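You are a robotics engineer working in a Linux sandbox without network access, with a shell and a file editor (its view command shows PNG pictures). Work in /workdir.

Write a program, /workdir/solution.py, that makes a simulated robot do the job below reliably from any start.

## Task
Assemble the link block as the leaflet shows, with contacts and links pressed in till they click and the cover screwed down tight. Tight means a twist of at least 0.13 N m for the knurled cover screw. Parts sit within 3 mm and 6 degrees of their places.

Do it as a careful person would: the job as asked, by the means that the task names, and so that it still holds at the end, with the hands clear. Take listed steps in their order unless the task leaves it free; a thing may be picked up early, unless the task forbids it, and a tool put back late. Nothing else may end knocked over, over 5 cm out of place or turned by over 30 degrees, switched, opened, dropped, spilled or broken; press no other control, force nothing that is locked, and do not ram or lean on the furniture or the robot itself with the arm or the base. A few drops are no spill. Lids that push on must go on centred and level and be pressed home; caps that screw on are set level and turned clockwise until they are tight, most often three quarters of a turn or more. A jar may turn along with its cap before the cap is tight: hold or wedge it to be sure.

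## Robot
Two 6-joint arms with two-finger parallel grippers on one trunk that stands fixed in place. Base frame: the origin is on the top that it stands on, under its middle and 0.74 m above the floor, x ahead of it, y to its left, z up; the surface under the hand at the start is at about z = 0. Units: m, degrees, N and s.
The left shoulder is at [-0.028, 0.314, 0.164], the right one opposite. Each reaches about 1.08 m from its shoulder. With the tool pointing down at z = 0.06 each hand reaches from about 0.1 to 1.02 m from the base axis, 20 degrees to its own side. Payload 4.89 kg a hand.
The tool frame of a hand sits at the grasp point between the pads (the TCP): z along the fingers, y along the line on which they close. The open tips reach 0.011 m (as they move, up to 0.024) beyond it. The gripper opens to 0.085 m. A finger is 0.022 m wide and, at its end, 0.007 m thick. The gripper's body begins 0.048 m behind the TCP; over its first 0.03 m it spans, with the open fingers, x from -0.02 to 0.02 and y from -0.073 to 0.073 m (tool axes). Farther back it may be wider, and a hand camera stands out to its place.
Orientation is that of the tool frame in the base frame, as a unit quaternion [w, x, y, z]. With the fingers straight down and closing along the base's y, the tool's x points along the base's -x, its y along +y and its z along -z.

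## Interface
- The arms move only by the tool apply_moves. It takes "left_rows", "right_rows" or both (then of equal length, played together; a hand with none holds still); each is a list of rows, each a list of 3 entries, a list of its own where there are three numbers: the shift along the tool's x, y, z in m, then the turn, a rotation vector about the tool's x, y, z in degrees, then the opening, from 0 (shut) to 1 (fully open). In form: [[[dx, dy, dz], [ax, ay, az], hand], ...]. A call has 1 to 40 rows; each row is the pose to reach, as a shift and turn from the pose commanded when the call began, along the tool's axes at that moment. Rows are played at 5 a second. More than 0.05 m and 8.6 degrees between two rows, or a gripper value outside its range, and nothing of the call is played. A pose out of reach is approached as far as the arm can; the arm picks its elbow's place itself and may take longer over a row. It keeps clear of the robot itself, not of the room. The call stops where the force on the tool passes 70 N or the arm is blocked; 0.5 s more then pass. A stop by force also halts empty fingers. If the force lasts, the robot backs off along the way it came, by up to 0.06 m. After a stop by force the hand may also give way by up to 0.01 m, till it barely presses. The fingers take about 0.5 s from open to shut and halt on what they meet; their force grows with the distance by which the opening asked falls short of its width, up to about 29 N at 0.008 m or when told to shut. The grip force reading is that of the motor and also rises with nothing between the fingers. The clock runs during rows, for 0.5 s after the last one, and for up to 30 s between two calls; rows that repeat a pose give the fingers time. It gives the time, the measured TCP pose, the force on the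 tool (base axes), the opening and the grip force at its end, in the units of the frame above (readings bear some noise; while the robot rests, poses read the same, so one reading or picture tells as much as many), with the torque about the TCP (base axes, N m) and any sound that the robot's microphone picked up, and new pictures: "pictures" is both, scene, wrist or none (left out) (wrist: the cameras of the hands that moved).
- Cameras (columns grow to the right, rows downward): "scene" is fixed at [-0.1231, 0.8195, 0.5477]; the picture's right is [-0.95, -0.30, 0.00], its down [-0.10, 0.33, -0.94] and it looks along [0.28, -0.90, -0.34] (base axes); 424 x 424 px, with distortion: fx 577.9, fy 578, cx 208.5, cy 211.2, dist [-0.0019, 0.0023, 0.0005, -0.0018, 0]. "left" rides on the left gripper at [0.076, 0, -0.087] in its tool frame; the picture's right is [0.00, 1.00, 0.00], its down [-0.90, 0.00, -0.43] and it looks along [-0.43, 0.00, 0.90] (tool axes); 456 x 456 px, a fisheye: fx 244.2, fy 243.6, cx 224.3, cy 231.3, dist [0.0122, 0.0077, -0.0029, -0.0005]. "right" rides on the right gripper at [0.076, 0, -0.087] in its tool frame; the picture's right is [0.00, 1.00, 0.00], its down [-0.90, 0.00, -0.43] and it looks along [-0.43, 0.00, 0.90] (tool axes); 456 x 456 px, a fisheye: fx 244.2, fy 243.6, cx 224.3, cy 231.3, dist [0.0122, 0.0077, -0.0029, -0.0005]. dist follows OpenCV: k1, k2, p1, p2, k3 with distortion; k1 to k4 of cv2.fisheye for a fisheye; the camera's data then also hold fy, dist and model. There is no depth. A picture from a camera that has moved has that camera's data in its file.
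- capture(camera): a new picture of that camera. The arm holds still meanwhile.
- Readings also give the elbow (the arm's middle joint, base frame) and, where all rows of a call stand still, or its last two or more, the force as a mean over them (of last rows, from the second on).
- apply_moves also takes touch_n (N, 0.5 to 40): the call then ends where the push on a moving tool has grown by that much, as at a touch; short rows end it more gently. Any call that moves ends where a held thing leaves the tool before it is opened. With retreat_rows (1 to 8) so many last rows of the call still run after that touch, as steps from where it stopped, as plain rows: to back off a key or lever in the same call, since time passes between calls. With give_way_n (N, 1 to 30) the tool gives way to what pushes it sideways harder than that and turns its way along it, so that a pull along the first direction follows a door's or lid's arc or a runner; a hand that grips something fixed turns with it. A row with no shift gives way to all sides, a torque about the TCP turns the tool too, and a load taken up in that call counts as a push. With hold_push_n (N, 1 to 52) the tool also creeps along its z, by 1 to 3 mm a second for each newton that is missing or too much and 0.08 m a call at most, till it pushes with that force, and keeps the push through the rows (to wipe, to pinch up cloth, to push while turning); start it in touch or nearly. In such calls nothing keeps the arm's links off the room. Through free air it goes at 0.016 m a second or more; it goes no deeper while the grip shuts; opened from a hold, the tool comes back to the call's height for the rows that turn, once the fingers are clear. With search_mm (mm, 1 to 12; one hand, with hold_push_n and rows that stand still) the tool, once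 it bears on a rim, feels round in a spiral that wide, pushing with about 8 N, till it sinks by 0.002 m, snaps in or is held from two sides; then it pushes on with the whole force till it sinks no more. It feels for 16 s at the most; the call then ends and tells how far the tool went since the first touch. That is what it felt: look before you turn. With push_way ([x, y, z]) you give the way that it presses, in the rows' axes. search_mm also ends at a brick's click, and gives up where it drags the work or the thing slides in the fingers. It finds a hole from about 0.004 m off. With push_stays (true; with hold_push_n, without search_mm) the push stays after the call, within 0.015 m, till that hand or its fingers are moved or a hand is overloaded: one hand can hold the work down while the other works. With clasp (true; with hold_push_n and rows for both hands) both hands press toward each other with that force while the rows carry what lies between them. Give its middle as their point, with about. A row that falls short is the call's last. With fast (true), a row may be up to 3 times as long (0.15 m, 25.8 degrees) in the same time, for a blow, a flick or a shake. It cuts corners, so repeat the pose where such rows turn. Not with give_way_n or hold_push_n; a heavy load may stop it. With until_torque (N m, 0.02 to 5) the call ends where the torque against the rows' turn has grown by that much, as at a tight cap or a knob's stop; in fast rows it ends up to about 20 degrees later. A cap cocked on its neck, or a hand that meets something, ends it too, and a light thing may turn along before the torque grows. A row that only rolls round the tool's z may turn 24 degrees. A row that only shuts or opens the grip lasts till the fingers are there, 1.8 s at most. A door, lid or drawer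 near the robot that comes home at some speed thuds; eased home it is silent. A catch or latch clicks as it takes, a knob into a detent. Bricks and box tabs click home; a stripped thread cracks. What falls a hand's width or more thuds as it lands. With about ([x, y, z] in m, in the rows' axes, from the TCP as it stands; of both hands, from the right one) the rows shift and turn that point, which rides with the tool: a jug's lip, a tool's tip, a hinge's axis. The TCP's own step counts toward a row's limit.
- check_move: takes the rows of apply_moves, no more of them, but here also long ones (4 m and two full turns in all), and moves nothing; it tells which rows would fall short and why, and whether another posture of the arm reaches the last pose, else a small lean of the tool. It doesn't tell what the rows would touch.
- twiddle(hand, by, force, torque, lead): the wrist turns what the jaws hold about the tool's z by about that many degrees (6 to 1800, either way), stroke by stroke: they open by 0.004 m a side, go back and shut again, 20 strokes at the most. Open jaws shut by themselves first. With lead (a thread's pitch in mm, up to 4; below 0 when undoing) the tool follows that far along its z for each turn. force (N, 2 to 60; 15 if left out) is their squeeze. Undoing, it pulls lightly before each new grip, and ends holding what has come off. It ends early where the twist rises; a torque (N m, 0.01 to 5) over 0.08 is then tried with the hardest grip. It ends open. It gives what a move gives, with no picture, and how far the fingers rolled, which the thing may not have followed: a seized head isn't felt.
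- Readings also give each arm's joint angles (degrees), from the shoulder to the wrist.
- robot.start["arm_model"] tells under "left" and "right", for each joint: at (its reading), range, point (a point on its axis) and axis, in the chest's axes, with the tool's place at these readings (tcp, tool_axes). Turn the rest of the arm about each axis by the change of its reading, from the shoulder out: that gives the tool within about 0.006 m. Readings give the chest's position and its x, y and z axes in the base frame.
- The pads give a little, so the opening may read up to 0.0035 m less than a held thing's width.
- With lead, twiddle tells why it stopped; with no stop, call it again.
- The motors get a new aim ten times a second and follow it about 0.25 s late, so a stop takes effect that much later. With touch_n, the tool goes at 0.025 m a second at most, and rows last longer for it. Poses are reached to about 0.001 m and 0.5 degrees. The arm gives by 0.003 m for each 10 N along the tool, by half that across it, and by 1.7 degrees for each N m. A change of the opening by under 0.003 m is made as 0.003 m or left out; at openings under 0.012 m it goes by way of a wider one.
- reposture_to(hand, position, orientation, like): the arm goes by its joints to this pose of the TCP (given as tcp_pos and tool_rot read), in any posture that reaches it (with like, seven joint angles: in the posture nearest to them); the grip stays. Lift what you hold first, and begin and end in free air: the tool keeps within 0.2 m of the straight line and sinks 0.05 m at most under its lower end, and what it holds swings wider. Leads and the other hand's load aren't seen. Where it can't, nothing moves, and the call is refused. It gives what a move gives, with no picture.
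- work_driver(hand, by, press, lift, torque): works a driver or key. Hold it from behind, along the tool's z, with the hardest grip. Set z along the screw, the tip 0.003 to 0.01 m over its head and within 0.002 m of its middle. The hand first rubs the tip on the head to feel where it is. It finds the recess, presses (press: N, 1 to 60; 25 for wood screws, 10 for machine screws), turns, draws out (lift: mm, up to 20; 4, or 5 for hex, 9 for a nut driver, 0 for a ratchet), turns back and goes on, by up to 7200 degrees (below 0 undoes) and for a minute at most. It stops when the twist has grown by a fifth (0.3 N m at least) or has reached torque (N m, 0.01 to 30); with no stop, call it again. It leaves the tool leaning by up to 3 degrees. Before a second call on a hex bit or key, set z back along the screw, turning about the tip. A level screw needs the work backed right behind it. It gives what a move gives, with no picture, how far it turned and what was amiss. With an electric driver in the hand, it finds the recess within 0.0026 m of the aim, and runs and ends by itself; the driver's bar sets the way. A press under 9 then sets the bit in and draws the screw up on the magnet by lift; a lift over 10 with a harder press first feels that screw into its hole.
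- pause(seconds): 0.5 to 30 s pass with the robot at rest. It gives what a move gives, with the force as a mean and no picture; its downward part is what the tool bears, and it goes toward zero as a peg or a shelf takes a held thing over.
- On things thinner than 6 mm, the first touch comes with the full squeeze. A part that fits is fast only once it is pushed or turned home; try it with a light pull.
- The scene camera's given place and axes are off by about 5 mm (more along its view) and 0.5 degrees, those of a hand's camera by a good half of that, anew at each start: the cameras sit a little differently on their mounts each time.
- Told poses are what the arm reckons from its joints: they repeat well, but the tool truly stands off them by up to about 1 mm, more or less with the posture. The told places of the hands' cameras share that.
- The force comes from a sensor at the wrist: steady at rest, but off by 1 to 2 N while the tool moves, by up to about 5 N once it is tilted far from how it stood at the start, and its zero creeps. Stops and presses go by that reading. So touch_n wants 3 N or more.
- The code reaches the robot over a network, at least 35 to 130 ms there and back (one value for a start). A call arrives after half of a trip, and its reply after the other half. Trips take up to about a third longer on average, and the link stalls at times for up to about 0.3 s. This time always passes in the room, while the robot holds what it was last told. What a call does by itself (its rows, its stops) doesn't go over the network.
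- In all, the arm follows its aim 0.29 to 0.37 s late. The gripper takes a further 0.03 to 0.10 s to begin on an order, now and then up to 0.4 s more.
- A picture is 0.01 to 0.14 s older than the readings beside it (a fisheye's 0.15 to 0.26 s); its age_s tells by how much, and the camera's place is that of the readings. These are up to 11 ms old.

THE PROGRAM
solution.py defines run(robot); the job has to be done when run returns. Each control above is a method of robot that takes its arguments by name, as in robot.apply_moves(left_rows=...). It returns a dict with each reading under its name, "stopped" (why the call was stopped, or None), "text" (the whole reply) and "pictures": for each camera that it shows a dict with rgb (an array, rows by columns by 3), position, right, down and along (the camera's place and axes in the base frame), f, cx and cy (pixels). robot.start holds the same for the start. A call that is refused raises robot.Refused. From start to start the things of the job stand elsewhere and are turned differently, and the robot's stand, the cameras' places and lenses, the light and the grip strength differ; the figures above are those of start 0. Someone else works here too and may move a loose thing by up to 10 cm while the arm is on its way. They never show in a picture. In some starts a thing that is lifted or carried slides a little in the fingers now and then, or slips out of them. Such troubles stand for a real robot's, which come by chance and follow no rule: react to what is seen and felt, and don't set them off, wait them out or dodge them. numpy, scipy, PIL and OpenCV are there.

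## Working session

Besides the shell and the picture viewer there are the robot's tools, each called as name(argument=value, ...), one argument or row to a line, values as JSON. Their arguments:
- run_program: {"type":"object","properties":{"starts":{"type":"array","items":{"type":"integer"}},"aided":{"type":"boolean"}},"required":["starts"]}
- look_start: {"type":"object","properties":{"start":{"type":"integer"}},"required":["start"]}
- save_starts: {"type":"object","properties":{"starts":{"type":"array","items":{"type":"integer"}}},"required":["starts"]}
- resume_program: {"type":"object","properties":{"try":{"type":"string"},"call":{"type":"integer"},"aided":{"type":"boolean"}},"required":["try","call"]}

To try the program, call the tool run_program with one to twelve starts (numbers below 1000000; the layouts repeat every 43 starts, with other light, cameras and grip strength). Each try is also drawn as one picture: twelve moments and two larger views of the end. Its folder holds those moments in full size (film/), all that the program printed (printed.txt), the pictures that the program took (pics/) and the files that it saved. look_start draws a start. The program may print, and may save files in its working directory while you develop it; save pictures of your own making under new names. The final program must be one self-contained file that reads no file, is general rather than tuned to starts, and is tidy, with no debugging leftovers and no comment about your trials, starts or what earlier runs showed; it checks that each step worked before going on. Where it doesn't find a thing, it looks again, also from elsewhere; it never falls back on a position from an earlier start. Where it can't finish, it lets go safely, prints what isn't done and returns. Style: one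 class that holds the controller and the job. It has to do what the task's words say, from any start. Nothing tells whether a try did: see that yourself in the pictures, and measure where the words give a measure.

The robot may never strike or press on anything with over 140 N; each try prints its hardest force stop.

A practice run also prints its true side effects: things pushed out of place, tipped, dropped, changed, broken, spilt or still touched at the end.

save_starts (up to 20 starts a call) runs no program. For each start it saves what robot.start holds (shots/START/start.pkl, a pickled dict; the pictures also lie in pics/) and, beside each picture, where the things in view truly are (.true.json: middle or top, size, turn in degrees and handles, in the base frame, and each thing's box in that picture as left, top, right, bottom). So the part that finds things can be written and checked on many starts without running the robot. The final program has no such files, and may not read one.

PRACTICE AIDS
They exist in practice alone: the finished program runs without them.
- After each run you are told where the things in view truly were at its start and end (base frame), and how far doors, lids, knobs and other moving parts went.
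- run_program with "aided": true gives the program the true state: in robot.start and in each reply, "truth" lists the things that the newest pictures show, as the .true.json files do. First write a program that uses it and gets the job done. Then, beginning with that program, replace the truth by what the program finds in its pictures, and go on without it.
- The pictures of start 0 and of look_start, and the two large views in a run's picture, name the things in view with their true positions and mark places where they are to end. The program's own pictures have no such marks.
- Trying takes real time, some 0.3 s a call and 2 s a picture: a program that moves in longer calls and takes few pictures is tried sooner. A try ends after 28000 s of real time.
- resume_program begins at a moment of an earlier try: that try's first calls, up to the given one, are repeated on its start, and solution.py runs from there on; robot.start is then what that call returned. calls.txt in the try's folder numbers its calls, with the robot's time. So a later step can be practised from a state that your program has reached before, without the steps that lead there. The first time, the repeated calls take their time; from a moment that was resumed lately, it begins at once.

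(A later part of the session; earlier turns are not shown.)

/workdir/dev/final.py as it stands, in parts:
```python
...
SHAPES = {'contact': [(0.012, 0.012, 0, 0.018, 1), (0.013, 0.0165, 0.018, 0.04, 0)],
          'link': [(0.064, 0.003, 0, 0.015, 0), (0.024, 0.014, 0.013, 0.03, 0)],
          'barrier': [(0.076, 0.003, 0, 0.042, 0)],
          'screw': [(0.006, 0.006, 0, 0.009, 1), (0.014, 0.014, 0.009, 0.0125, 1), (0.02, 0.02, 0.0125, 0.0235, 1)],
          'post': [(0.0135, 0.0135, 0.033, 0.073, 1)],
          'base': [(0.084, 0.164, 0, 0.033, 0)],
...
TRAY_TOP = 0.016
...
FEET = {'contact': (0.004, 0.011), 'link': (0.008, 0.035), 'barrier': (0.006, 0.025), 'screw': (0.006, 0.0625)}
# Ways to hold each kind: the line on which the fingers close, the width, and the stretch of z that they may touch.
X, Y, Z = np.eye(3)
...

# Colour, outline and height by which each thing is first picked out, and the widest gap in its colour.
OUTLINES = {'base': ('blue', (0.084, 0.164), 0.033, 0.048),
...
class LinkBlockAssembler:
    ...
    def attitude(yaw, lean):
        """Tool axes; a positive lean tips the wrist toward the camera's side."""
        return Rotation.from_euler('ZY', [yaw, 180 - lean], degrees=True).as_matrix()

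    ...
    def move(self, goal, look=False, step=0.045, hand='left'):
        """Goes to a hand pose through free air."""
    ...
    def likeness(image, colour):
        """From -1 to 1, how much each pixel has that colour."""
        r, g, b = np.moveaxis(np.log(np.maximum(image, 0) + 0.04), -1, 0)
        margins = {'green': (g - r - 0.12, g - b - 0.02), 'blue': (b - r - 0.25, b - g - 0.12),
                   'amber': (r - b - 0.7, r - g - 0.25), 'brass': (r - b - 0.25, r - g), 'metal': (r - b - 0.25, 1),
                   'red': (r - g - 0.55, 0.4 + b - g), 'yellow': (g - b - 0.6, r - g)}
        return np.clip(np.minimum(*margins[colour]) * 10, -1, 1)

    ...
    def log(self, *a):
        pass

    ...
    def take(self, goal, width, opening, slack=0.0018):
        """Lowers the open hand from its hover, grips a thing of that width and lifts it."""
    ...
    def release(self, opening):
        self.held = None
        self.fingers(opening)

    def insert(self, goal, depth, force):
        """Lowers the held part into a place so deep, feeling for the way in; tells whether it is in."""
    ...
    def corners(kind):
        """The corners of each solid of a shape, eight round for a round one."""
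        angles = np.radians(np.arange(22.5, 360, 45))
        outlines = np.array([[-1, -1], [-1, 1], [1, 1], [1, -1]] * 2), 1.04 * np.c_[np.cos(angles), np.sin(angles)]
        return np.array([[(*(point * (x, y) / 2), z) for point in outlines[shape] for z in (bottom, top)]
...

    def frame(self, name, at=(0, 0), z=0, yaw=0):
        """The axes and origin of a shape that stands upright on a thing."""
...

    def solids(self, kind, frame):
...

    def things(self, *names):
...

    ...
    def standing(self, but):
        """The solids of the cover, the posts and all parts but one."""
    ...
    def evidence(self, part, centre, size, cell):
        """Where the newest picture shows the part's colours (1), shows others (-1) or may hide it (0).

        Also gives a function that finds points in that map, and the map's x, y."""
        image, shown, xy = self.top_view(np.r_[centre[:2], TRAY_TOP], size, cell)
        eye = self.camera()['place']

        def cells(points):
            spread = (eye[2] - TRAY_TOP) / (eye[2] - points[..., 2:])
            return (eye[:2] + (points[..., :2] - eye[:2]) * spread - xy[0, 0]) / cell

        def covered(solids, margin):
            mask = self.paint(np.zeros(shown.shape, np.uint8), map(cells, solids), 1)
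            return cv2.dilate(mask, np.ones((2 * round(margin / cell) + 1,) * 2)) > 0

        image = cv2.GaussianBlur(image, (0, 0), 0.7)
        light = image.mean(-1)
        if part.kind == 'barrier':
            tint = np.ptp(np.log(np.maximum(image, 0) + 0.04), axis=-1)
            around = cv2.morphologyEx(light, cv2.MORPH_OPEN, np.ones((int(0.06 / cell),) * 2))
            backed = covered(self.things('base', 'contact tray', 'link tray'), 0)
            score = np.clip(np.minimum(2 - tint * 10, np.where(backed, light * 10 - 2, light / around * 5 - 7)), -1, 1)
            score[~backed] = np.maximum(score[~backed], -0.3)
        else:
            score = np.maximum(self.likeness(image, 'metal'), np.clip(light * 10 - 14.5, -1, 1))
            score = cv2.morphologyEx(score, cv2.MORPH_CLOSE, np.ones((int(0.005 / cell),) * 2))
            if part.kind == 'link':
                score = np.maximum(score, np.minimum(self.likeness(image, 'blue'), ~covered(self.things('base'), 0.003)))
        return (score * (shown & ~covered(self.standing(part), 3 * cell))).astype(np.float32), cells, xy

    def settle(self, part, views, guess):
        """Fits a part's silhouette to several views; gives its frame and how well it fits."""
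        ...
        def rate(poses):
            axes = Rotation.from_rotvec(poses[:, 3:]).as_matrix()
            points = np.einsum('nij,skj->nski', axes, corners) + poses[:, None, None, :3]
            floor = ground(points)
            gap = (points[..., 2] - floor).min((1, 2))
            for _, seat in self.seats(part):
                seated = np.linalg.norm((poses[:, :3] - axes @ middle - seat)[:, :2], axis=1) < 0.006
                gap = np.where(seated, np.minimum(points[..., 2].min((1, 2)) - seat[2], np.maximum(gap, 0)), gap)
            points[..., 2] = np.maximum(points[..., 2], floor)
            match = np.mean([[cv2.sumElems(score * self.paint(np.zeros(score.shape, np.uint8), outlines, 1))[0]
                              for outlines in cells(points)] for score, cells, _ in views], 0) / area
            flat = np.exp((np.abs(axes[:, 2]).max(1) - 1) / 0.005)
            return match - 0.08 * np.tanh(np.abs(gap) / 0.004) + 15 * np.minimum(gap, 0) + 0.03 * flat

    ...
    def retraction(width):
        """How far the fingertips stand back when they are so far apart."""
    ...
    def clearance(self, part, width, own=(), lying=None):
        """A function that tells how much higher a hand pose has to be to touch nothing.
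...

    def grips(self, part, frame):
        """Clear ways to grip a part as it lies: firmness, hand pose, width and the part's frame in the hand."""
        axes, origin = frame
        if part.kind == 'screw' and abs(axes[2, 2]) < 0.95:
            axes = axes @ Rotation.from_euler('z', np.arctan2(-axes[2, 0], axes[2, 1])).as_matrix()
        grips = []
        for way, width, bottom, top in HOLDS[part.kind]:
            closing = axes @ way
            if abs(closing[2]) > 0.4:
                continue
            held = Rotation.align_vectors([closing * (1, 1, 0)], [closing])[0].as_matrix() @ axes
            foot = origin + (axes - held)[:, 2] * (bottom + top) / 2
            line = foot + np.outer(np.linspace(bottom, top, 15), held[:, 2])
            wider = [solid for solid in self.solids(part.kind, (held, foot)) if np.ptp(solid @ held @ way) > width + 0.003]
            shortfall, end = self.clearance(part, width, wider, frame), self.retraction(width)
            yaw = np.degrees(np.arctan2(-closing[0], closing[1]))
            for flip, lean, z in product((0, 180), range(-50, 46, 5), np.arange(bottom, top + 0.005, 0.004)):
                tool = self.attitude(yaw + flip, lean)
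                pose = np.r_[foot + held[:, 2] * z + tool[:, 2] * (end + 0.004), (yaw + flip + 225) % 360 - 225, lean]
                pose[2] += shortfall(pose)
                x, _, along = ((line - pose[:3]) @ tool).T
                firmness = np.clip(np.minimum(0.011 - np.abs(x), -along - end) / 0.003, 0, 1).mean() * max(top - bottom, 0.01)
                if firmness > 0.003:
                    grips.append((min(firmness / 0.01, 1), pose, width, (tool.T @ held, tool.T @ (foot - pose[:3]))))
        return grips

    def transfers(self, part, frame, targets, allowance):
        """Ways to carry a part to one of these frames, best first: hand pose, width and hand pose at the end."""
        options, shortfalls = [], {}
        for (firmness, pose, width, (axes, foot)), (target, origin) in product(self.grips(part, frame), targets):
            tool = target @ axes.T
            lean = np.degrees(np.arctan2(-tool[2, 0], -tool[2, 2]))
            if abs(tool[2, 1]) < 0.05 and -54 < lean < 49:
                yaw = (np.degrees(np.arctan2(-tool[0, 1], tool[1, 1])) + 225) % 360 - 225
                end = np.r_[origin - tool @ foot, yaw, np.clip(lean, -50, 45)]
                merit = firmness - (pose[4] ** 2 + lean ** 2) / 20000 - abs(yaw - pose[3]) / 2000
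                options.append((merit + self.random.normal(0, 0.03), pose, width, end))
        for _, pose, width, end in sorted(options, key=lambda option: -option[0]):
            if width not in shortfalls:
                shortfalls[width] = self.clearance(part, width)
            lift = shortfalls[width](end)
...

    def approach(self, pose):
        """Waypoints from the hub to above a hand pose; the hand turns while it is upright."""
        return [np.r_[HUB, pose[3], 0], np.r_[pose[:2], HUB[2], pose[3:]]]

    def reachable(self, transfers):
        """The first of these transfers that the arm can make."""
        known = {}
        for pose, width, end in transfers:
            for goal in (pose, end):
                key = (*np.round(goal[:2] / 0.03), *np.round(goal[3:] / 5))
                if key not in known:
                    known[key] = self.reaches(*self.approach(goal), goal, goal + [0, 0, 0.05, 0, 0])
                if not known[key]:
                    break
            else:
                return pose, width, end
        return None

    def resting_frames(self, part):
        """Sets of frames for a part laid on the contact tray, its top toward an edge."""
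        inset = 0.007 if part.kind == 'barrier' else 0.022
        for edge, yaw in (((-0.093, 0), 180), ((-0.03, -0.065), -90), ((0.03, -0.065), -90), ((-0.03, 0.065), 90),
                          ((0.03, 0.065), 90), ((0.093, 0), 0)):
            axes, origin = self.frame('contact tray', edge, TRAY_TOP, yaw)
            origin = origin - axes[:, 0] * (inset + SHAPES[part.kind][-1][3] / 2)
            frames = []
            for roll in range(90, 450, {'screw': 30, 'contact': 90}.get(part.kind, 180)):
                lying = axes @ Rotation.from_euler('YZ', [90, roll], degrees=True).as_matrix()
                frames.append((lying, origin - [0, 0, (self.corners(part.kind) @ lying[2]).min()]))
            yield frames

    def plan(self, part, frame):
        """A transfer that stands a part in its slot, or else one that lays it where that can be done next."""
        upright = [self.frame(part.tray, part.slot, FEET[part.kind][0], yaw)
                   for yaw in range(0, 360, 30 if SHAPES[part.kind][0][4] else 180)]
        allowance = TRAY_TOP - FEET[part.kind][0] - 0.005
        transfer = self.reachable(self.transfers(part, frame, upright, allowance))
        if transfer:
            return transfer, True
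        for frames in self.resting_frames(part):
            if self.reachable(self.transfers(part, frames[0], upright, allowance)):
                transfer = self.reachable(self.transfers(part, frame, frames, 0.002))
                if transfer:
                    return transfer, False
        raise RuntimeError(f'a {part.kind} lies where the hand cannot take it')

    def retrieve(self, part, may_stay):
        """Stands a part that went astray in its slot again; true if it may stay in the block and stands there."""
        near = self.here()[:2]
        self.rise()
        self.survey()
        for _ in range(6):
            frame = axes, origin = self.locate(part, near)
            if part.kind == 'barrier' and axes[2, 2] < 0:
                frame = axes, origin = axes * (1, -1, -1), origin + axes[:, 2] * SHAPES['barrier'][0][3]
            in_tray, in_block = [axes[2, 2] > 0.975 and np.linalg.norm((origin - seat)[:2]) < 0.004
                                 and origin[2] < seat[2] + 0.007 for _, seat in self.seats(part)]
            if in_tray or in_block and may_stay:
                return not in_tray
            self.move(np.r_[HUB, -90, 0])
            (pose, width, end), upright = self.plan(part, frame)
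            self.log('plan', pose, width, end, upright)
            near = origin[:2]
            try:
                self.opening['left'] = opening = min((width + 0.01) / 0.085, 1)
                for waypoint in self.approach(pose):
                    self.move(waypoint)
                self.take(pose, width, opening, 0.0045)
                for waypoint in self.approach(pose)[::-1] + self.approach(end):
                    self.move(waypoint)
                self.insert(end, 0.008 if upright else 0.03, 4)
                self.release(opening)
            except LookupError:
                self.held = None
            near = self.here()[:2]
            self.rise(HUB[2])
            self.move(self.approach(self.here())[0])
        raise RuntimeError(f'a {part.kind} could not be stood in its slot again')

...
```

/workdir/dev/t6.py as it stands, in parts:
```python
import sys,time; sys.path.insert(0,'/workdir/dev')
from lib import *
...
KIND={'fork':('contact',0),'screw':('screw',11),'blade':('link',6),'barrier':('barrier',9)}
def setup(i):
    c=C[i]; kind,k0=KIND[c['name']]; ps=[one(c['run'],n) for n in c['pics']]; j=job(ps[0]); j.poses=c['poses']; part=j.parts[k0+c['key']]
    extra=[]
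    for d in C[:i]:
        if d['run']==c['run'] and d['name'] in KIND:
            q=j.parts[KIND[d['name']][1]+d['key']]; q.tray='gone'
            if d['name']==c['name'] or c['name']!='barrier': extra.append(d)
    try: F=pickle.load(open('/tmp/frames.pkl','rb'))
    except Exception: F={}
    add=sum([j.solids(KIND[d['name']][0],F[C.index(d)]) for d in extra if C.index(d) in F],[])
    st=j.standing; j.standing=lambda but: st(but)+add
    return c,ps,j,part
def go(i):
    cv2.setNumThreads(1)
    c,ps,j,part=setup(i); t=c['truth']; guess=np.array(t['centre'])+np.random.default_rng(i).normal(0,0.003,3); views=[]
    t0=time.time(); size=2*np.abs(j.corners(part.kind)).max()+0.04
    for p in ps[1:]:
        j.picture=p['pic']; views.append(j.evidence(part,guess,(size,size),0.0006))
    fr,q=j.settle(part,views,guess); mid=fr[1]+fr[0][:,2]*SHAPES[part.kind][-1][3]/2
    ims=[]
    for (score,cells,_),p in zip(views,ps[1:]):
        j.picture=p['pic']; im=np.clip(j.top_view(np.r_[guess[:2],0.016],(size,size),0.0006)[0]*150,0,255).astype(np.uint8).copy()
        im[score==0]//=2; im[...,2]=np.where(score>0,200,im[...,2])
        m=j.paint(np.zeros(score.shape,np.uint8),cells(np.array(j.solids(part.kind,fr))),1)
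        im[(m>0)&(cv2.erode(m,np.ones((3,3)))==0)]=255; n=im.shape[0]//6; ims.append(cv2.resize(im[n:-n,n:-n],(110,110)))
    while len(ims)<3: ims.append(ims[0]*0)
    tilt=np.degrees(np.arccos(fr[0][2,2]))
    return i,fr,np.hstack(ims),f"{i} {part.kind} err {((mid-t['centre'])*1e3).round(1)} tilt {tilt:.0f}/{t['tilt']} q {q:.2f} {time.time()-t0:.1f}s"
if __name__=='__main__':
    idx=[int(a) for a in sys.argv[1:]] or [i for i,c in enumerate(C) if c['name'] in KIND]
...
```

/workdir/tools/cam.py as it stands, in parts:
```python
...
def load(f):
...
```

```bash
cd /workdir; python3 - <<'E'
s=open('dev/t6.py').read()
s=s.replace("j.poses=c['poses']; part","j.poses=dict(c['poses'],stand=c['poses']['cover']); gone=[]; part")
s=s.replace("q=j.parts[KIND[d['name']][1]+d['key']]; q.tray='gone'","gone.append(j.parts[KIND[d['name']][1]+d['key']])")
s=s.replace("    try: F=","    j.parts=[p for p in j.parts if not any(p is g for g in gone)]\n    try: F=")
s=s.replace("fr,q=j.settle(part,views,guess)","fr,q=j.settle(part,views,guess[:2])").replace("max()+0.04","max()+0.06")
open('dev/t6.py','w').write(s)
E
python3 dev/t6.py | awk '{print $1,$(NF-3),$(NF-1),$NF}' | tr '\n' '|'
cat > dev/t7.py <<'E'
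import sys,time; sys.path.insert(0,'/workdir/dev')
from t6 import *
F=pickle.load(open('/tmp/frames.pkl','rb'))
def reach(j,*poses):
    for p in poses:
        w=p[:3]-j.attitude(*p[3:])[:,2]*0.266
        d=np.hypot(w[0]-0.06,w[1]-0.42); z=j.attitude(*p[3:])[:,2]; u=(w[:2]-(0.06,0.42))/d
        a=np.arctan2(z[:2]@u,-z[2]); r=np.sqrt(d*d-0.127**2)-0.1*np.cos(a); h=w[2]-0.164-0.1*np.sin(a)
        if np.hypot(r,h)>0.80: return False
    return True
def go(i):
    cv2.setNumThreads(1)
    c,ps,j,part=setup(i); j.reaches=lambda *p: reach(j,*p); t0=time.time()
    j.standing=lambda but: LinkBlockAssembler.standing(j,but)
    kinds=['contact','link','barrier','screw']
    j.parts=[p for p in j.parts if kinds.index(p.kind)>=kinds.index(part.kind)]
    fr=F[i]
    if part.kind=='barrier' and fr[0][2,2]<0: fr=fr[0]*(1,-1,-1),fr[1]+fr[0][:,2]*0.042
    try:
        (pose,w,end),up=j.plan(part,fr); g=[g for g in j.grips(part,fr) if np.allclose(g[1],pose)]
        r=f"{'UP  ' if up else 'rest'} w{w*1e3:.0f} f{g[0][0]:.2f} pick {pose[2]*1e3:.0f} {pose[3]:.0f} {pose[4]:.0f} end {end[2]*1e3:.0f} {end[3]:.0f} {end[4]:.0f}"
    except RuntimeError as e: r='NONE'
    return f"{i} {part.kind[:4]} t{c['truth']['tilt']} {r} {time.time()-t0:.0f}s"
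if __name__=='__main__':
    idx=[int(a) for a in sys.argv[1:]] or sorted(F)
    for k,o in enumerate(Pool(2).map(go,idx,1)): print(o.ljust(72),end='\n' if k%2 else '')
E
echo; time python3 dev/t7.py
```

```text
0 92/90 1.21 1.6s|1 16/18 0.94 1.6s|2 89/90 1.20 1.7s|3 91/90 1.56 1.6s|4 60/60 1.46 1.5s|5 1/0 0.65 1.5s|6 89/90 0.90 1.5s|7 122/0 0.65 1.5s|9 90/90 1.37 1.7s|10 90/90 1.31 1.7s|11 91/90 1.33 1.7s|12 61/60 1.60 1.6s|13 169/180 1.05 1.6s|14 89/90 1.18 1.5s|15 42/50 1.43 1.5s|16 73/3 0.66 1.5s|18 86/90 1.34 1.7s|19 86/90 1.21 1.7s|20 90/90 1.38 1.7s|21 100/90 1.55 1.6s|22 89/90 1.00 0.6s|23 91/90 1.15 1.5s|24 104/90 1.14 1.6s|25 89/90 1.08 1.5s|27 90/90 1.34 1.7s|28 90/90 1.37 1.7s|29 90/90 1.41 1.7s|30 3/0 1.84 1.6s|31 0/90 0.03 1.6s|32 126/121 1.00 1.5s|33 91/90 1.17 1.5s|34 100/4 0.69 1.5s|36 90/90 1.38 1.7s|37 89/90 1.34 1.6s|38 91/90 1.38 1.6s|39 91/90 1.06 1.6s|40 48/180 1.41 1.6s|41 177/176 0.45 1.5s|42 91/90 1.08 1.5s|43 31/25 0.91 1.5s|45 1/0 0.68 1.7s|46 88/90 1.24 1.7s|47 90/90 1.29 1.7s|48 150/90 1.30 1.6s|49 90/90 1.44 1.6s|50 90/90 1.15 1.5s|51 91/90 1.28 1.5s|52 90/90 0.96 1.5s|
0 cont t90 rest w16 f1.00 pick 19 18 -5 end 18 17 -7 0s                 1 cont t18 UP   w16 f1.00 pick 21 -3 0 end 19 -13 13 0s                 
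2 cont t90 rest w13 f1.00 pick 19 104 -10 end 20 17 -9 0s               3 scre t90 rest w24 f1.00 pick 22 67 -25 end 22 -73 5 0s                
4 scre t60 NONE 0s                                                      5 link t0 UP   w14 f1.00 pick 25 -5 -20 end 24 -6 -21 0s                
6 link t90 rest w64 f0.73 pick -2 -98 20 end 15 17 21 0s                7 barr t0 NONE 1s                                                       
9 cont t90 UP   w16 f0.54 pick 24 -159 45 end 24 -186 -45 0s            10 cont t90 UP   w16 f0.46 pick 25 -76 -50 end 30 -156 40 0s            
11 cont t90 NONE 1s                                                     12 scre t60 NONE 0s                                                     
13 scre t180 NONE 1s                                                    14 link t90 rest w64 f1.00 pick 13 90 -10 end 13 84 -9 0s               
15 link t50 rest w64 f1.00 pick 18 -86 35 end 13 -96 -13 0s             16 barr t3 rest w76 f1.00 pick 43 -16 5 end 5 -96 -13 0s                
18 cont t90 UP   w13 f0.80 pick 25 -19 35 end 31 -74 -50 0s             19 cont t90 UP   w16 f0.93 pick 20 -8 35 end 35 -14 -50 0s              
20 cont t90 rest w13 f1.00 pick 19 74 10 end 20 -104 10 0s              21 scre t90 rest w24 f1.00 pick 24 -59 15 end 22 -14 -15 0s             
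22 scre t90 NONE 0s                                                     23 link t90 rest w30 f1.00 pick 20 -6 15 end 19 -14 14 0s               
24 link t90 rest w64 f1.00 pick 19 -80 20 end 13 76 6 0s                25 barr t90 NONE 1s                                                     
27 cont t90 rest w16 f1.00 pick 18 -196 -5 end 18 -93 -5 0s             28 cont t90 UP   w16 f0.63 pick 25 -65 -50 end 23 -3 40 0s              
29 cont t90 rest w40 f1.00 pick 16 -61 -10 end 16 -3 -10 0s             30 scre t0 UP   w20 f0.94 pick 28 -91 20 end 20 -71 18 0s               
31 scre t90 UP   w20 f0.99 pick 13 -38 40 end 23 -71 40 0s              32 link t121 rest w64 f1.00 pick 11 -101 20 end 14 87 -16 0s            
33 link t90 rest w64 f1.00 pick 13 -92 5 end 12 87 4 0s                 34 barr t4 rest w76 f1.00 pick 75 1 -5 end 5 -93 -16 0s                 
36 cont t90 rest w13 f1.00 pick 20 124 10 end 20 84 10 0s               37 cont t90 rest w16 f1.00 pick 17 -70 5 end 18 84 6 0s                 
38 cont t90 rest w13 f1.00 pick 20 94 15 end 20 84 14 0s                39 scre t90 NONE 0s                                                     
40 scre t180 NONE 0s                                                    41 link t176 NONE 1s                                                    
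42 link t90 UP   w24 f0.84 pick 8 96 -45 end 26 -103 45 0s              43 barr t25 NONE 1s                                                     
45 cont t0 UP   w16 f1.00 pick 29 15 -5 end 29 36 -4 0s                 46 cont t90 rest w16 f1.00 pick 17 -204 5 end 18 -114 3 0s              
47 cont t90 rest w16 f1.00 pick 18 -35 10 end 19 -114 10 0s             48 scre t90 NONE 1s                                                     
49 scre t90 UP   w20 f0.87 pick 23 111 -45 end 23 -60 45 0s             50 link t90 UP   w24 f1.00 pick 19 -90 45 end 27 90 -45 0s              
51 link t90 rest w64 f0.79 pick 19 45 -45 end 19 66 -46 1s              52 barr t90 rest w76 f0.59 pick 6 90 0 end 6 -114 -0 0s                 
real	0m9.856s
user	0m18.670s
sys	0m0.407s
```

```bash
cd /workdir; cat > /tmp/a.py <<'E'
import sys; sys.path.insert(0,'/workdir/dev')
from t7 import *
for i in (4,12,13,39,48,11,41,25,43):
    c,ps,j,part=setup(i); j.reaches=lambda *p: reach(j,*p)
    j.standing=lambda but: LinkBlockAssembler.standing(j,but)
    kinds=['contact','link','barrier','screw']
    j.parts=[p for p in j.parts if kinds.index(p.kind)>=kinds.index(part.kind)]
    fr=F[i]
    if part.kind=='barrier' and fr[0][2,2]<0: fr=fr[0]*(1,-1,-1),fr[1]+fr[0][:,2]*0.042
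    up=[j.frame(part.tray,part.slot,FEET[part.kind][0],y) for y in range(0,360,30 if SHAPES[part.kind][0][4] else 180)]
    al=TRAY_TOP-FEET[part.kind][0]-0.005
    G=j.grips(part,fr); T=list(j.transfers(part,fr,up,al))
    print(i,part.kind,'axis',fr[0][:,2],'grips',len(G),'reach',sum(reach(j,g[1]) for g in G),'direct',len(T),sum(reach(j,t[0],t[2]) for t in T),end=' | ')
    for frames in j.resting_frames(part):
        T=list(j.transfers(part,frames[0],up,al)); U=list(j.transfers(part,fr,frames,0.002))
        print(len(T),sum(reach(j,t[0],t[2]) for t in T),len(U),sum(reach(j,t[0],t[2]) for t in U),end=' ; ')
    print()
E
python3 /tmp/a.py; python3 dev/t6.py 7 16 34 43 48 24 15 21 13 >/dev/null
```

```text
4 screw axis [0.75 0.43 0.5 ] grips 0 reach 0 direct 0 0 | 14 14 0 0 ; 14 14 0 0 ; 8 8 0 0 ; 0 0 0 0 ; 0 0 0 0 ; 0 0 0 0 ; 
12 screw axis [-0.85  0.19  0.49] grips 0 reach 0 direct 0 0 | 0 0 0 0 ; 21 21 0 0 ; 15 15 0 0 ; 0 0 0 0 ; 0 0 0 0 ; 3 3 0 0 ; 
13 screw axis [ 0.1  -0.17 -0.98] grips 161 reach 125 direct 0 0 | 0 0 0 0 ; 21 21 0 0 ; 15 15 0 0 ; 0 0 0 0 ; 0 0 0 0 ; 3 3 0 0 ; 
39 screw axis [-0.45 -0.89 -0.02] grips 0 reach 0 direct 0 0 | 0 0 0 0 ; 15 15 0 0 ; 0 0 0 0 ; 0 0 0 0 ; 0 0 0 0 ; 0 0 0 0 ; 
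48 screw axis [-0.18 -0.46 -0.87] grips 108 reach 102 direct 0 0 | 0 0 0 0 ; 12 12 0 0 ; 10 10 0 0 ; 0 0 0 0 ; 0 0 0 0 ; 2 2 0 0 ; 
11 contact axis [-0.61  0.79 -0.02] grips 37 reach 37 direct 0 0 | 0 0 0 0 ; 55 55 0 0 ; 48 48 0 0 ; 0 0 0 0 ; 0 0 0 0 ; 15 15 0 0 ; 
41 link axis [-0.02 -0.05 -1.  ] grips 92 reach 92 direct 0 0 | 0 0 0 0 ; 6 6 0 0 ; 2 2 0 0 ; 0 0 0 0 ; 0 0 0 0 ; 0 0 0 0 ; 
25 barrier axis [ 0.3  -0.96  0.02] grips 40 reach 40 direct 0 0 | 0 0 0 0 ; 0 0 40 40 ; 0 0 40 40 ; 0 0 4 4 ; 0 0 26 26 ; 0 0 40 40 ; 
43 barrier axis [-0.21 -0.48  0.85] grips 271 reach 236 direct 0 0 | 0 0 0 0 ; 0 0 43 43 ; 0 0 1 1 ; 0 0 0 0 ; 0 0 0 0 ; 0 0 6 6 ; 
```

View /workdir/v/a.png

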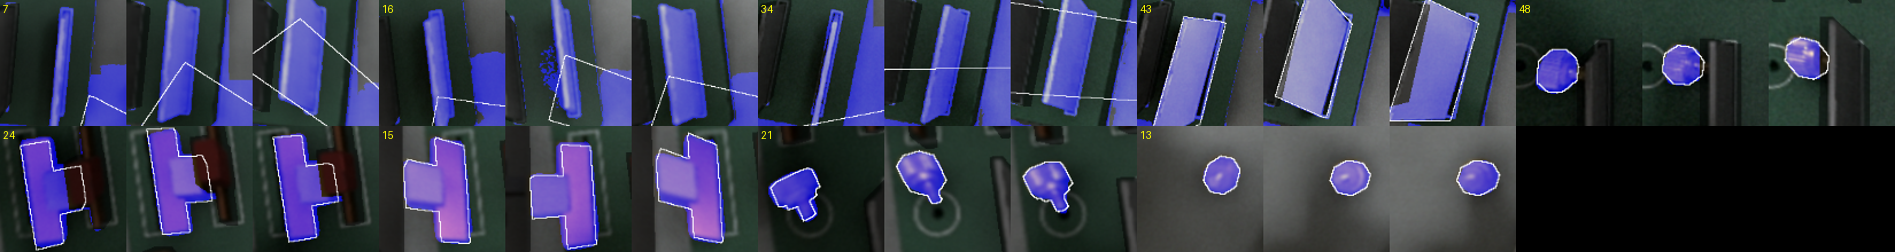

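```bash
cd /workdir; cat > /tmp/ed.py <<'E'
s=open('/workdir/dev/final.py').read()
a=s.index("            around = cv2.morphologyEx(light"); b=s.index("            if part.kind == 'link':\n                score")
s=s[:a]+'''            bench = np.float32(shown & ~covered(self.things('base', 'contact tray', 'link tray'), 0))
            around = [cv2.blur(layer, (int(0.12 / cell),) * 2) + 1e-6 for layer in (np.float32(light) * bench, bench)]
            score = np.clip(np.minimum(2 - tint * 10, np.where(bench, light * around[1] / around[0] * 10 - 12.2,
                                                               light * 10 - 2)), -1, 1) * (1 - 0.55 * bench)
        else:
            score = np.maximum(self.likeness(image, 'metal'), np.clip(light * 10 - 14.5, -1, 1))
            if part.kind == 'contact':
                score = cv2.morphologyEx(score, cv2.MORPH_CLOSE, np.ones((int(0.005 / cell),) * 2))
'''+s[b:]
s=s.replace("+ 0.03 * flat","+ 0.05 * flat")
a=s.index("    def grips(self"); b=s.index("    def approach(self")
s=s[:a]+'''    def grips(self, part, frame):
        """Clear ways to grip a part as it lies, and how each would hold it once the fingers have squared it."""
        axes, origin = frame
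        if part.kind == 'screw' and abs(axes[2, 2]) < 0.95:
            axes = axes @ Rotation.from_euler('z', np.arctan2(-axes[2, 0], axes[2, 1])).as_matrix()
        grips, skews = [], (0, 22, -22, 45, -45)[:5 if part.kind == 'screw' else 3]
        for (way, width, bottom, top, girth), skew in product(HOLDS[part.kind], skews):
            closing = axes @ way
            yaw = np.degrees(np.arctan2(-closing[0], closing[1])) + skew
            squaring = Rotation.align_vectors([self.attitude(yaw, 0)[:, 1]], [closing])[0]
            span = width * np.cos(squaring.magnitude()) + girth * np.sin(squaring.magnitude())
            if abs(closing[2]) > 0.55 or span > 0.08:
                continue
            held = squaring.as_matrix() @ axes
            foot = origin + (axes - held)[:, 2] * (bottom + top) / 2
            line = foot + np.outer(np.linspace(bottom, top, 15), held[:, 2])
            wider = [solid for solid in self.solids(part.kind, frame) if np.ptp(solid @ closing) > width + 0.003]
            shortfall, end = self.clearance(part, max(span, width), wider, frame), self.retraction(width)
            for flip, lean, z in product((0, 180), range(-50, 46, 5), np.arange(bottom, top + 0.005, 0.004)):
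                tool = self.attitude(yaw + flip, lean)
                pose = np.r_[foot + held[:, 2] * z + tool[:, 2] * (end + 0.004), (yaw + flip + 225) % 360 - 225, lean]
                pose[2] += shortfall(pose)
                x, _, along = ((line - pose[:3]) @ tool).T
                inside = np.clip(np.minimum(0.011 - np.abs(x), -along - end) / 0.003, 0, 1)
                firmness = min(inside.mean() * max(top - bottom, 0.008) / 0.01, 1)
                if firmness > 0.3:
                    grips.append(SimpleNamespace(pose=pose, width=width, opening=min((span + 0.01) / 0.085, 1), skew=skew,
                                                 merit=firmness - squaring.magnitude() - lean ** 2 / 20000,
                                                 axes=tool.T @ held, foot=tool.T @ (foot - pose[:3])))
        return grips

    def transfers(self, part, grips, targets, allowance):
        """Grips that can bring a part to within so much above one of these frames, best first, with the end pose."""
        options, shortfalls = [], {}
        for grip, (target, origin) in product(grips, targets):
            tool = target @ grip.axes.T
            lean = np.degrees(np.arctan2(-tool[2, 0], -tool[2, 2]))
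            if abs(tool[2, 1]) < 0.05 and -55 < lean < 50:
                yaw = (np.degrees(np.arctan2(-tool[0, 1], tool[1, 1])) + 225) % 360 - 225
                end = np.r_[origin - tool @ grip.foot, yaw, np.clip(lean, -50, 45)]
                merit = grip.merit - lean ** 2 / 20000 - abs(yaw - grip.pose[3]) / 2000 + min(target[2, 2], 0)
                options.append((merit + self.random.normal(0, 0.03), grip, end))
        for _, grip, end in sorted(options, key=lambda option: -option[0]):
            if grip.width not in shortfalls:
                shortfalls[grip.width] = self.clearance(part, grip.width)
            lift = shortfalls[grip.width](end)
            if lift <= allowance:
                yield grip, end + [0, 0, lift, 0, 0]

'''+s[b:]
s=s.replace('''        for pose, width, end in transfers:
            for goal in (pose, end):''','''        for grip, end in transfers:
            for goal in (grip.pose, end):''').replace("                return pose, width, end\n","                return grip, end\n")
a=s.index("    def resting_frames(self"); b=s.index("    def retrieve(self")
s=s[:a]+'''    def resting_frames(self, part):
        """Sets of frames for a part laid on the contact tray; a barrier has to jut out over an edge."""
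        places = [((0.086, 0), 0), ((-0.086, 0), 180)] + [((x, y), 90 * np.sign(y)) for y in (-0.058, 0.058)
                                                          for x in (-0.03, 0.03)]
        if part.kind != 'barrier':
            places = [((0.04, 0), 180), ((-0.04, 0), 0)] + [(np.multiply(at, 0.75), yaw) for at, yaw in places]
        for at, yaw in places:
            axes, middle = self.frame('contact tray', at, TRAY_TOP, yaw)
            frames = []
            for tilt, roll in product((90, 110), range(90, 450, {'screw': 30, 'contact': 90}.get(part.kind, 180))):
                lying = axes @ Rotation.from_euler('YZ', [tilt, roll], degrees=True).as_matrix()
                frames.append((lying, middle - axes[:, 0] * SHAPES[part.kind][-1][3] / 2
                               - [0, 0, (self.corners(part.kind) @ lying[2]).min()]))
            yield frames

    def plan(self, part, frame):
        """A transfer that stands a part in its slot, or else one that lays it where that can be done next."""
        upright = [self.frame(part.tray, part.slot, FEET[part.kind][0], yaw)
                   for yaw in range(0, 360, 30 if SHAPES[part.kind][0][4] else 180)]

        def to_slot(grips):
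            return self.reachable(self.transfers(part, [grip for grip in grips if not grip.skew], upright,
                                                 TRAY_TOP - FEET[part.kind][0] - 0.005))

        grips = self.grips(part, frame)
        transfer = to_slot(grips)
        if transfer:
            return *transfer, True
        for frames in self.resting_frames(part):
            transfer = self.reachable(self.transfers(part, grips, frames, 0.005))
            if transfer and to_slot(self.grips(part, frames[0])):
                return *transfer, False
        raise RuntimeError(f'a {part.kind} lies where the hand cannot take it')

'''+s[b:]
a=s.index("            (pose, width, end), upright = self.plan"); b=s.index("            except LookupError:\n                self.held = None\n            near")
s=s[:a]+'''            grip, end, upright = self.plan(part, frame)
            self.log('plan', grip.pose, grip.width, grip.skew, grip.merit, end, upright)
            try:
                self.opening['left'] = grip.opening
                for waypoint in self.approach(grip.pose):
                    self.move(waypoint)
                self.take(grip.pose, grip.width, grip.opening, 0.005)
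                for waypoint in self.approach(grip.pose)[::-1] + self.approach(end):
                    self.move(waypoint)
                self.insert(end, 0.008 if upright else 0.03, 4)
                self.release(grip.opening)
'''+s[b:]
a=s.index("# Ways to hold each kind"); b=s.index("# Colour, outline and height by which")
s=s[:a]+'''# Ways to hold each kind: the line on which the fingers close, the width, the stretch
# of z that they may touch, and the size across.
X, Y, Z = np.eye(3)
HOLDS = {'contact': [(X, 0.013, 0.018, 0.04, 0.022), (Y, 0.0165, 0.018, 0.04, 0.022), (Z, 0.04, 0.02, 0.02, 0.016)],
         'link': [(X, 0.024, 0.015, 0.03, 0.017), (Y, 0.014, 0.015, 0.03, 0.024), (X, 0.064, 0, 0.015, 0.015),
                  (Z, 0.03, 0.015, 0.015, 0.024)],
         'barrier': [(X, 0.076, 0, 0.042, 0.02), (Y, 0.003, 0.025, 0.042, 0.025), (Z, 0.042, 0.021, 0.021, 0.022)],
         'screw': [(X * np.cos(a) + Y * np.sin(a), 0.02, 0.0125, 0.0235, 0.014) for a in np.radians((0, 45, 90, 135))]
         + [(Z, 0.0235, 0.012, 0.012, 0.014)]}

'''+s[b:]
s=s.replace("{'screw': 30, 'contact': 90}","{'screw': 45, 'contact': 90}")
open('/workdir/dev/final.py','w').write(s)
s=open('/workdir/dev/t7.py').read()
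a=s.index("        (pose,w,end),up"); b=s.index("    except Runtime")
s=s[:a]+'''        g,end,up=j.plan(part,fr); pose=g.pose
        r=f"{'UP  ' if up else 'rest'} w{g.width*1e3:.0f} s{g.skew} m{g.merit:.2f} pick {pose[2]*1e3:.0f} {pose[3]:.0f} {pose[4]:.0f} end {end[2]*1e3:.0f} {end[3]:.0f} {end[4]:.0f}"
'''+s[b:]
open('/workdir/dev/t7.py','w').write(s)
E
python3 /tmp/ed.py; python3 dev/t6.py | awk '{print $1,$(NF-3),$(NF-1)}' | tr '\n' '|'; echo; time python3 dev/t7.py
```

```text
0 91/90 1.22|1 17/18 0.94|2 90/90 1.22|3 92/90 1.57|4 58/60 1.43|5 1/0 0.66|6 89/90 0.92|7 4/0 0.60|9 90/90 1.38|10 90/90 1.33|11 90/90 1.35|12 60/60 1.59|13 179/180 1.08|14 90/90 1.21|15 43/50 1.42|16 171/3 0.49|18 89/90 1.35|19 89/90 1.23|20 90/90 1.41|21 93/90 1.55|22 89/90 1.11|23 90/90 1.19|24 92/90 1.15|25 91/90 1.10|27 91/90 1.36|28 91/90 1.39|29 90/90 1.43|30 1/0 1.84|31 90/90 0.05|32 90/121 1.01|33 92/90 1.20|34 179/4 0.52|36 89/90 1.40|37 90/90 1.36|38 90/90 1.40|39 91/90 1.03|40 44/180 1.38|41 179/176 0.47|42 90/90 1.08|43 32/25 0.89|45 1/0 0.70|46 90/90 1.26|47 90/90 1.31|48 91/90 1.35|49 90/90 1.45|50 91/90 1.16|51 90/90 1.29|52 90/90 0.98|
0 cont t90 UP   w16 s0 m0.53 pick 25 -161 -50 end 23 -223 41 0s         1 cont t18 UP   w16 s0 m0.82 pick 29 -3 -10 end 26 -13 3 0s             
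2 cont t90 rest w13 s0 m0.99 pick 19 -77 -5 end 20 -163 -5 0s           3 scre t90 rest w24 s0 m0.67 pick 24 68 -45 end 22 -73 0 0s             
4 scre t60 rest w24 s-22 m0.11 pick 21 -78 20 end 21 107 -19 0s         5 link t0 UP   w14 s0 m0.98 pick 24 -5 -20 end 24 -6 -21 0s             
6 link t90 rest w64 s0 m0.72 pick -2 -97 20 end 14 17 21 1s             7 barr t0 UP   w76 s0 m1.00 pick 14 85 0 end 12 85 -4 0s                
9 cont t90 UP   w16 s0 m0.53 pick 23 -158 35 end 31 -186 -50 0s         10 cont t90 UP   w16 s0 m0.39 pick 24 -75 -45 end 24 -6 45 0s           
11 cont t90 rest w40 s22 m0.18 pick 17 59 15 end 22 -96 17 1s           12 scre t60 rest w20 s-22 m0.58 pick 23 -35 20 end 24 -186 45 1s        
13 scre t180 rest w20 s0 m0.43 pick 5 -225 -25 end 25 -6 45 1s          14 link t90 rest w64 s0 m0.97 pick 12 -89 0 end 12 -6 -0 1s             
15 link t50 rest w24 s0 m0.39 pick 35 -84 15 end 22 -6 -32 1s           16 barr t3 UP   w76 s0 m0.99 pick 7 -84 -5 end 7 -83 4 0s               
18 cont t90 UP   w13 s0 m0.55 pick 25 -20 35 end 28 -104 -50 0s         19 cont t90 UP   w16 s0 m0.72 pick 20 -7 35 end 36 16 -50 0s            
20 cont t90 rest w13 s0 m1.00 pick 19 -106 -5 end 20 -14 -5 0s          21 scre t90 rest w24 s0 m0.71 pick 23 -61 30 end 21 -104 -15 0s         
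22 scre t90 rest w20 s22 m-0.07 pick 7 -64 35 end 23 -194 34 0s         23 link t90 rest w64 s0 m0.98 pick 14 84 -10 end 13 -14 -10 1s          
24 link t90 rest w64 s0 m0.97 pick 15 -83 15 end 13 -14 13 1s           25 barr t90 rest w76 s0 m0.97 pick 7 107 0 end 7 76 1 1s                
27 cont t90 rest w16 s0 m0.98 pick 18 -16 -5 end 18 87 -6 1s            28 cont t90 UP   w16 s0 m0.57 pick 24 -65 -45 end 24 57 45 0s           
29 cont t90 rest w40 s0 m0.79 pick 17 -61 -10 end 16 -3 -10 1s          30 scre t0 UP   w20 s0 m0.90 pick 28 -87 20 end 20 -71 20 1s            
31 scre t90 rest w24 s0 m0.64 pick 8 120 -45 end 22 -3 0 2s             32 link t121 UP   w24 s0 m0.90 pick 15 -100 45 end 28 79 -45 0s         
33 link t90 rest w64 s0 m0.98 pick 13 -92 15 end 13 87 13 1s            34 barr t4 UP   w76 s0 m1.00 pick 12 78 -5 end 12 79 -6 0s              
36 cont t90 rest w13 s0 m0.98 pick 20 -56 -15 end 25 -6 -36 1s          37 cont t90 rest w40 s0 m0.79 pick 15 20 0 end 16 -96 1 1s              
38 cont t90 rest w13 s0 m0.98 pick 20 -86 5 end 20 -96 5 1s             39 scre t90 rest w20 s22 m0.51 pick 6 -94 25 end 23 -96 6 1s            
40 scre t180 NONE 0s                                                    41 link t176 rest w64 s22 m0.34 pick 17 9 30 end 23 84 -39 1s           
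42 link t90 UP   w24 s0 m0.73 pick 8 97 -45 end 26 -103 45 0s           43 barr t25 UP   w3 s0 m0.35 pick 43 -11 5 end 37 -13 0 0s              
45 cont t0 UP   w16 s0 m0.99 pick 29 18 -5 end 29 36 -4 0s              46 cont t90 rest w16 s0 m0.97 pick 18 -205 10 end 19 -204 10 0s         
47 cont t90 rest w16 s0 m1.00 pick 17 -34 -5 end 18 -204 -5 0s          48 scre t90 rest w20 s0 m0.99 pick 21 -102 15 end 21 -204 16 0s         
49 scre t90 UP   w20 s0 m0.80 pick 22 113 -40 end 23 -60 45 0s          50 link t90 UP   w24 s0 m0.90 pick 19 90 -45 end 27 -90 45 0s           
51 link t90 rest w64 s22 m0.60 pick 12 -113 15 end 13 -204 15 0s        52 barr t90 rest w76 s22 m0.62 pick 5 -68 0 end 6 -114 -0 1s            
real	0m14.767s
user	0m28.504s
sys	0m0.152s
```

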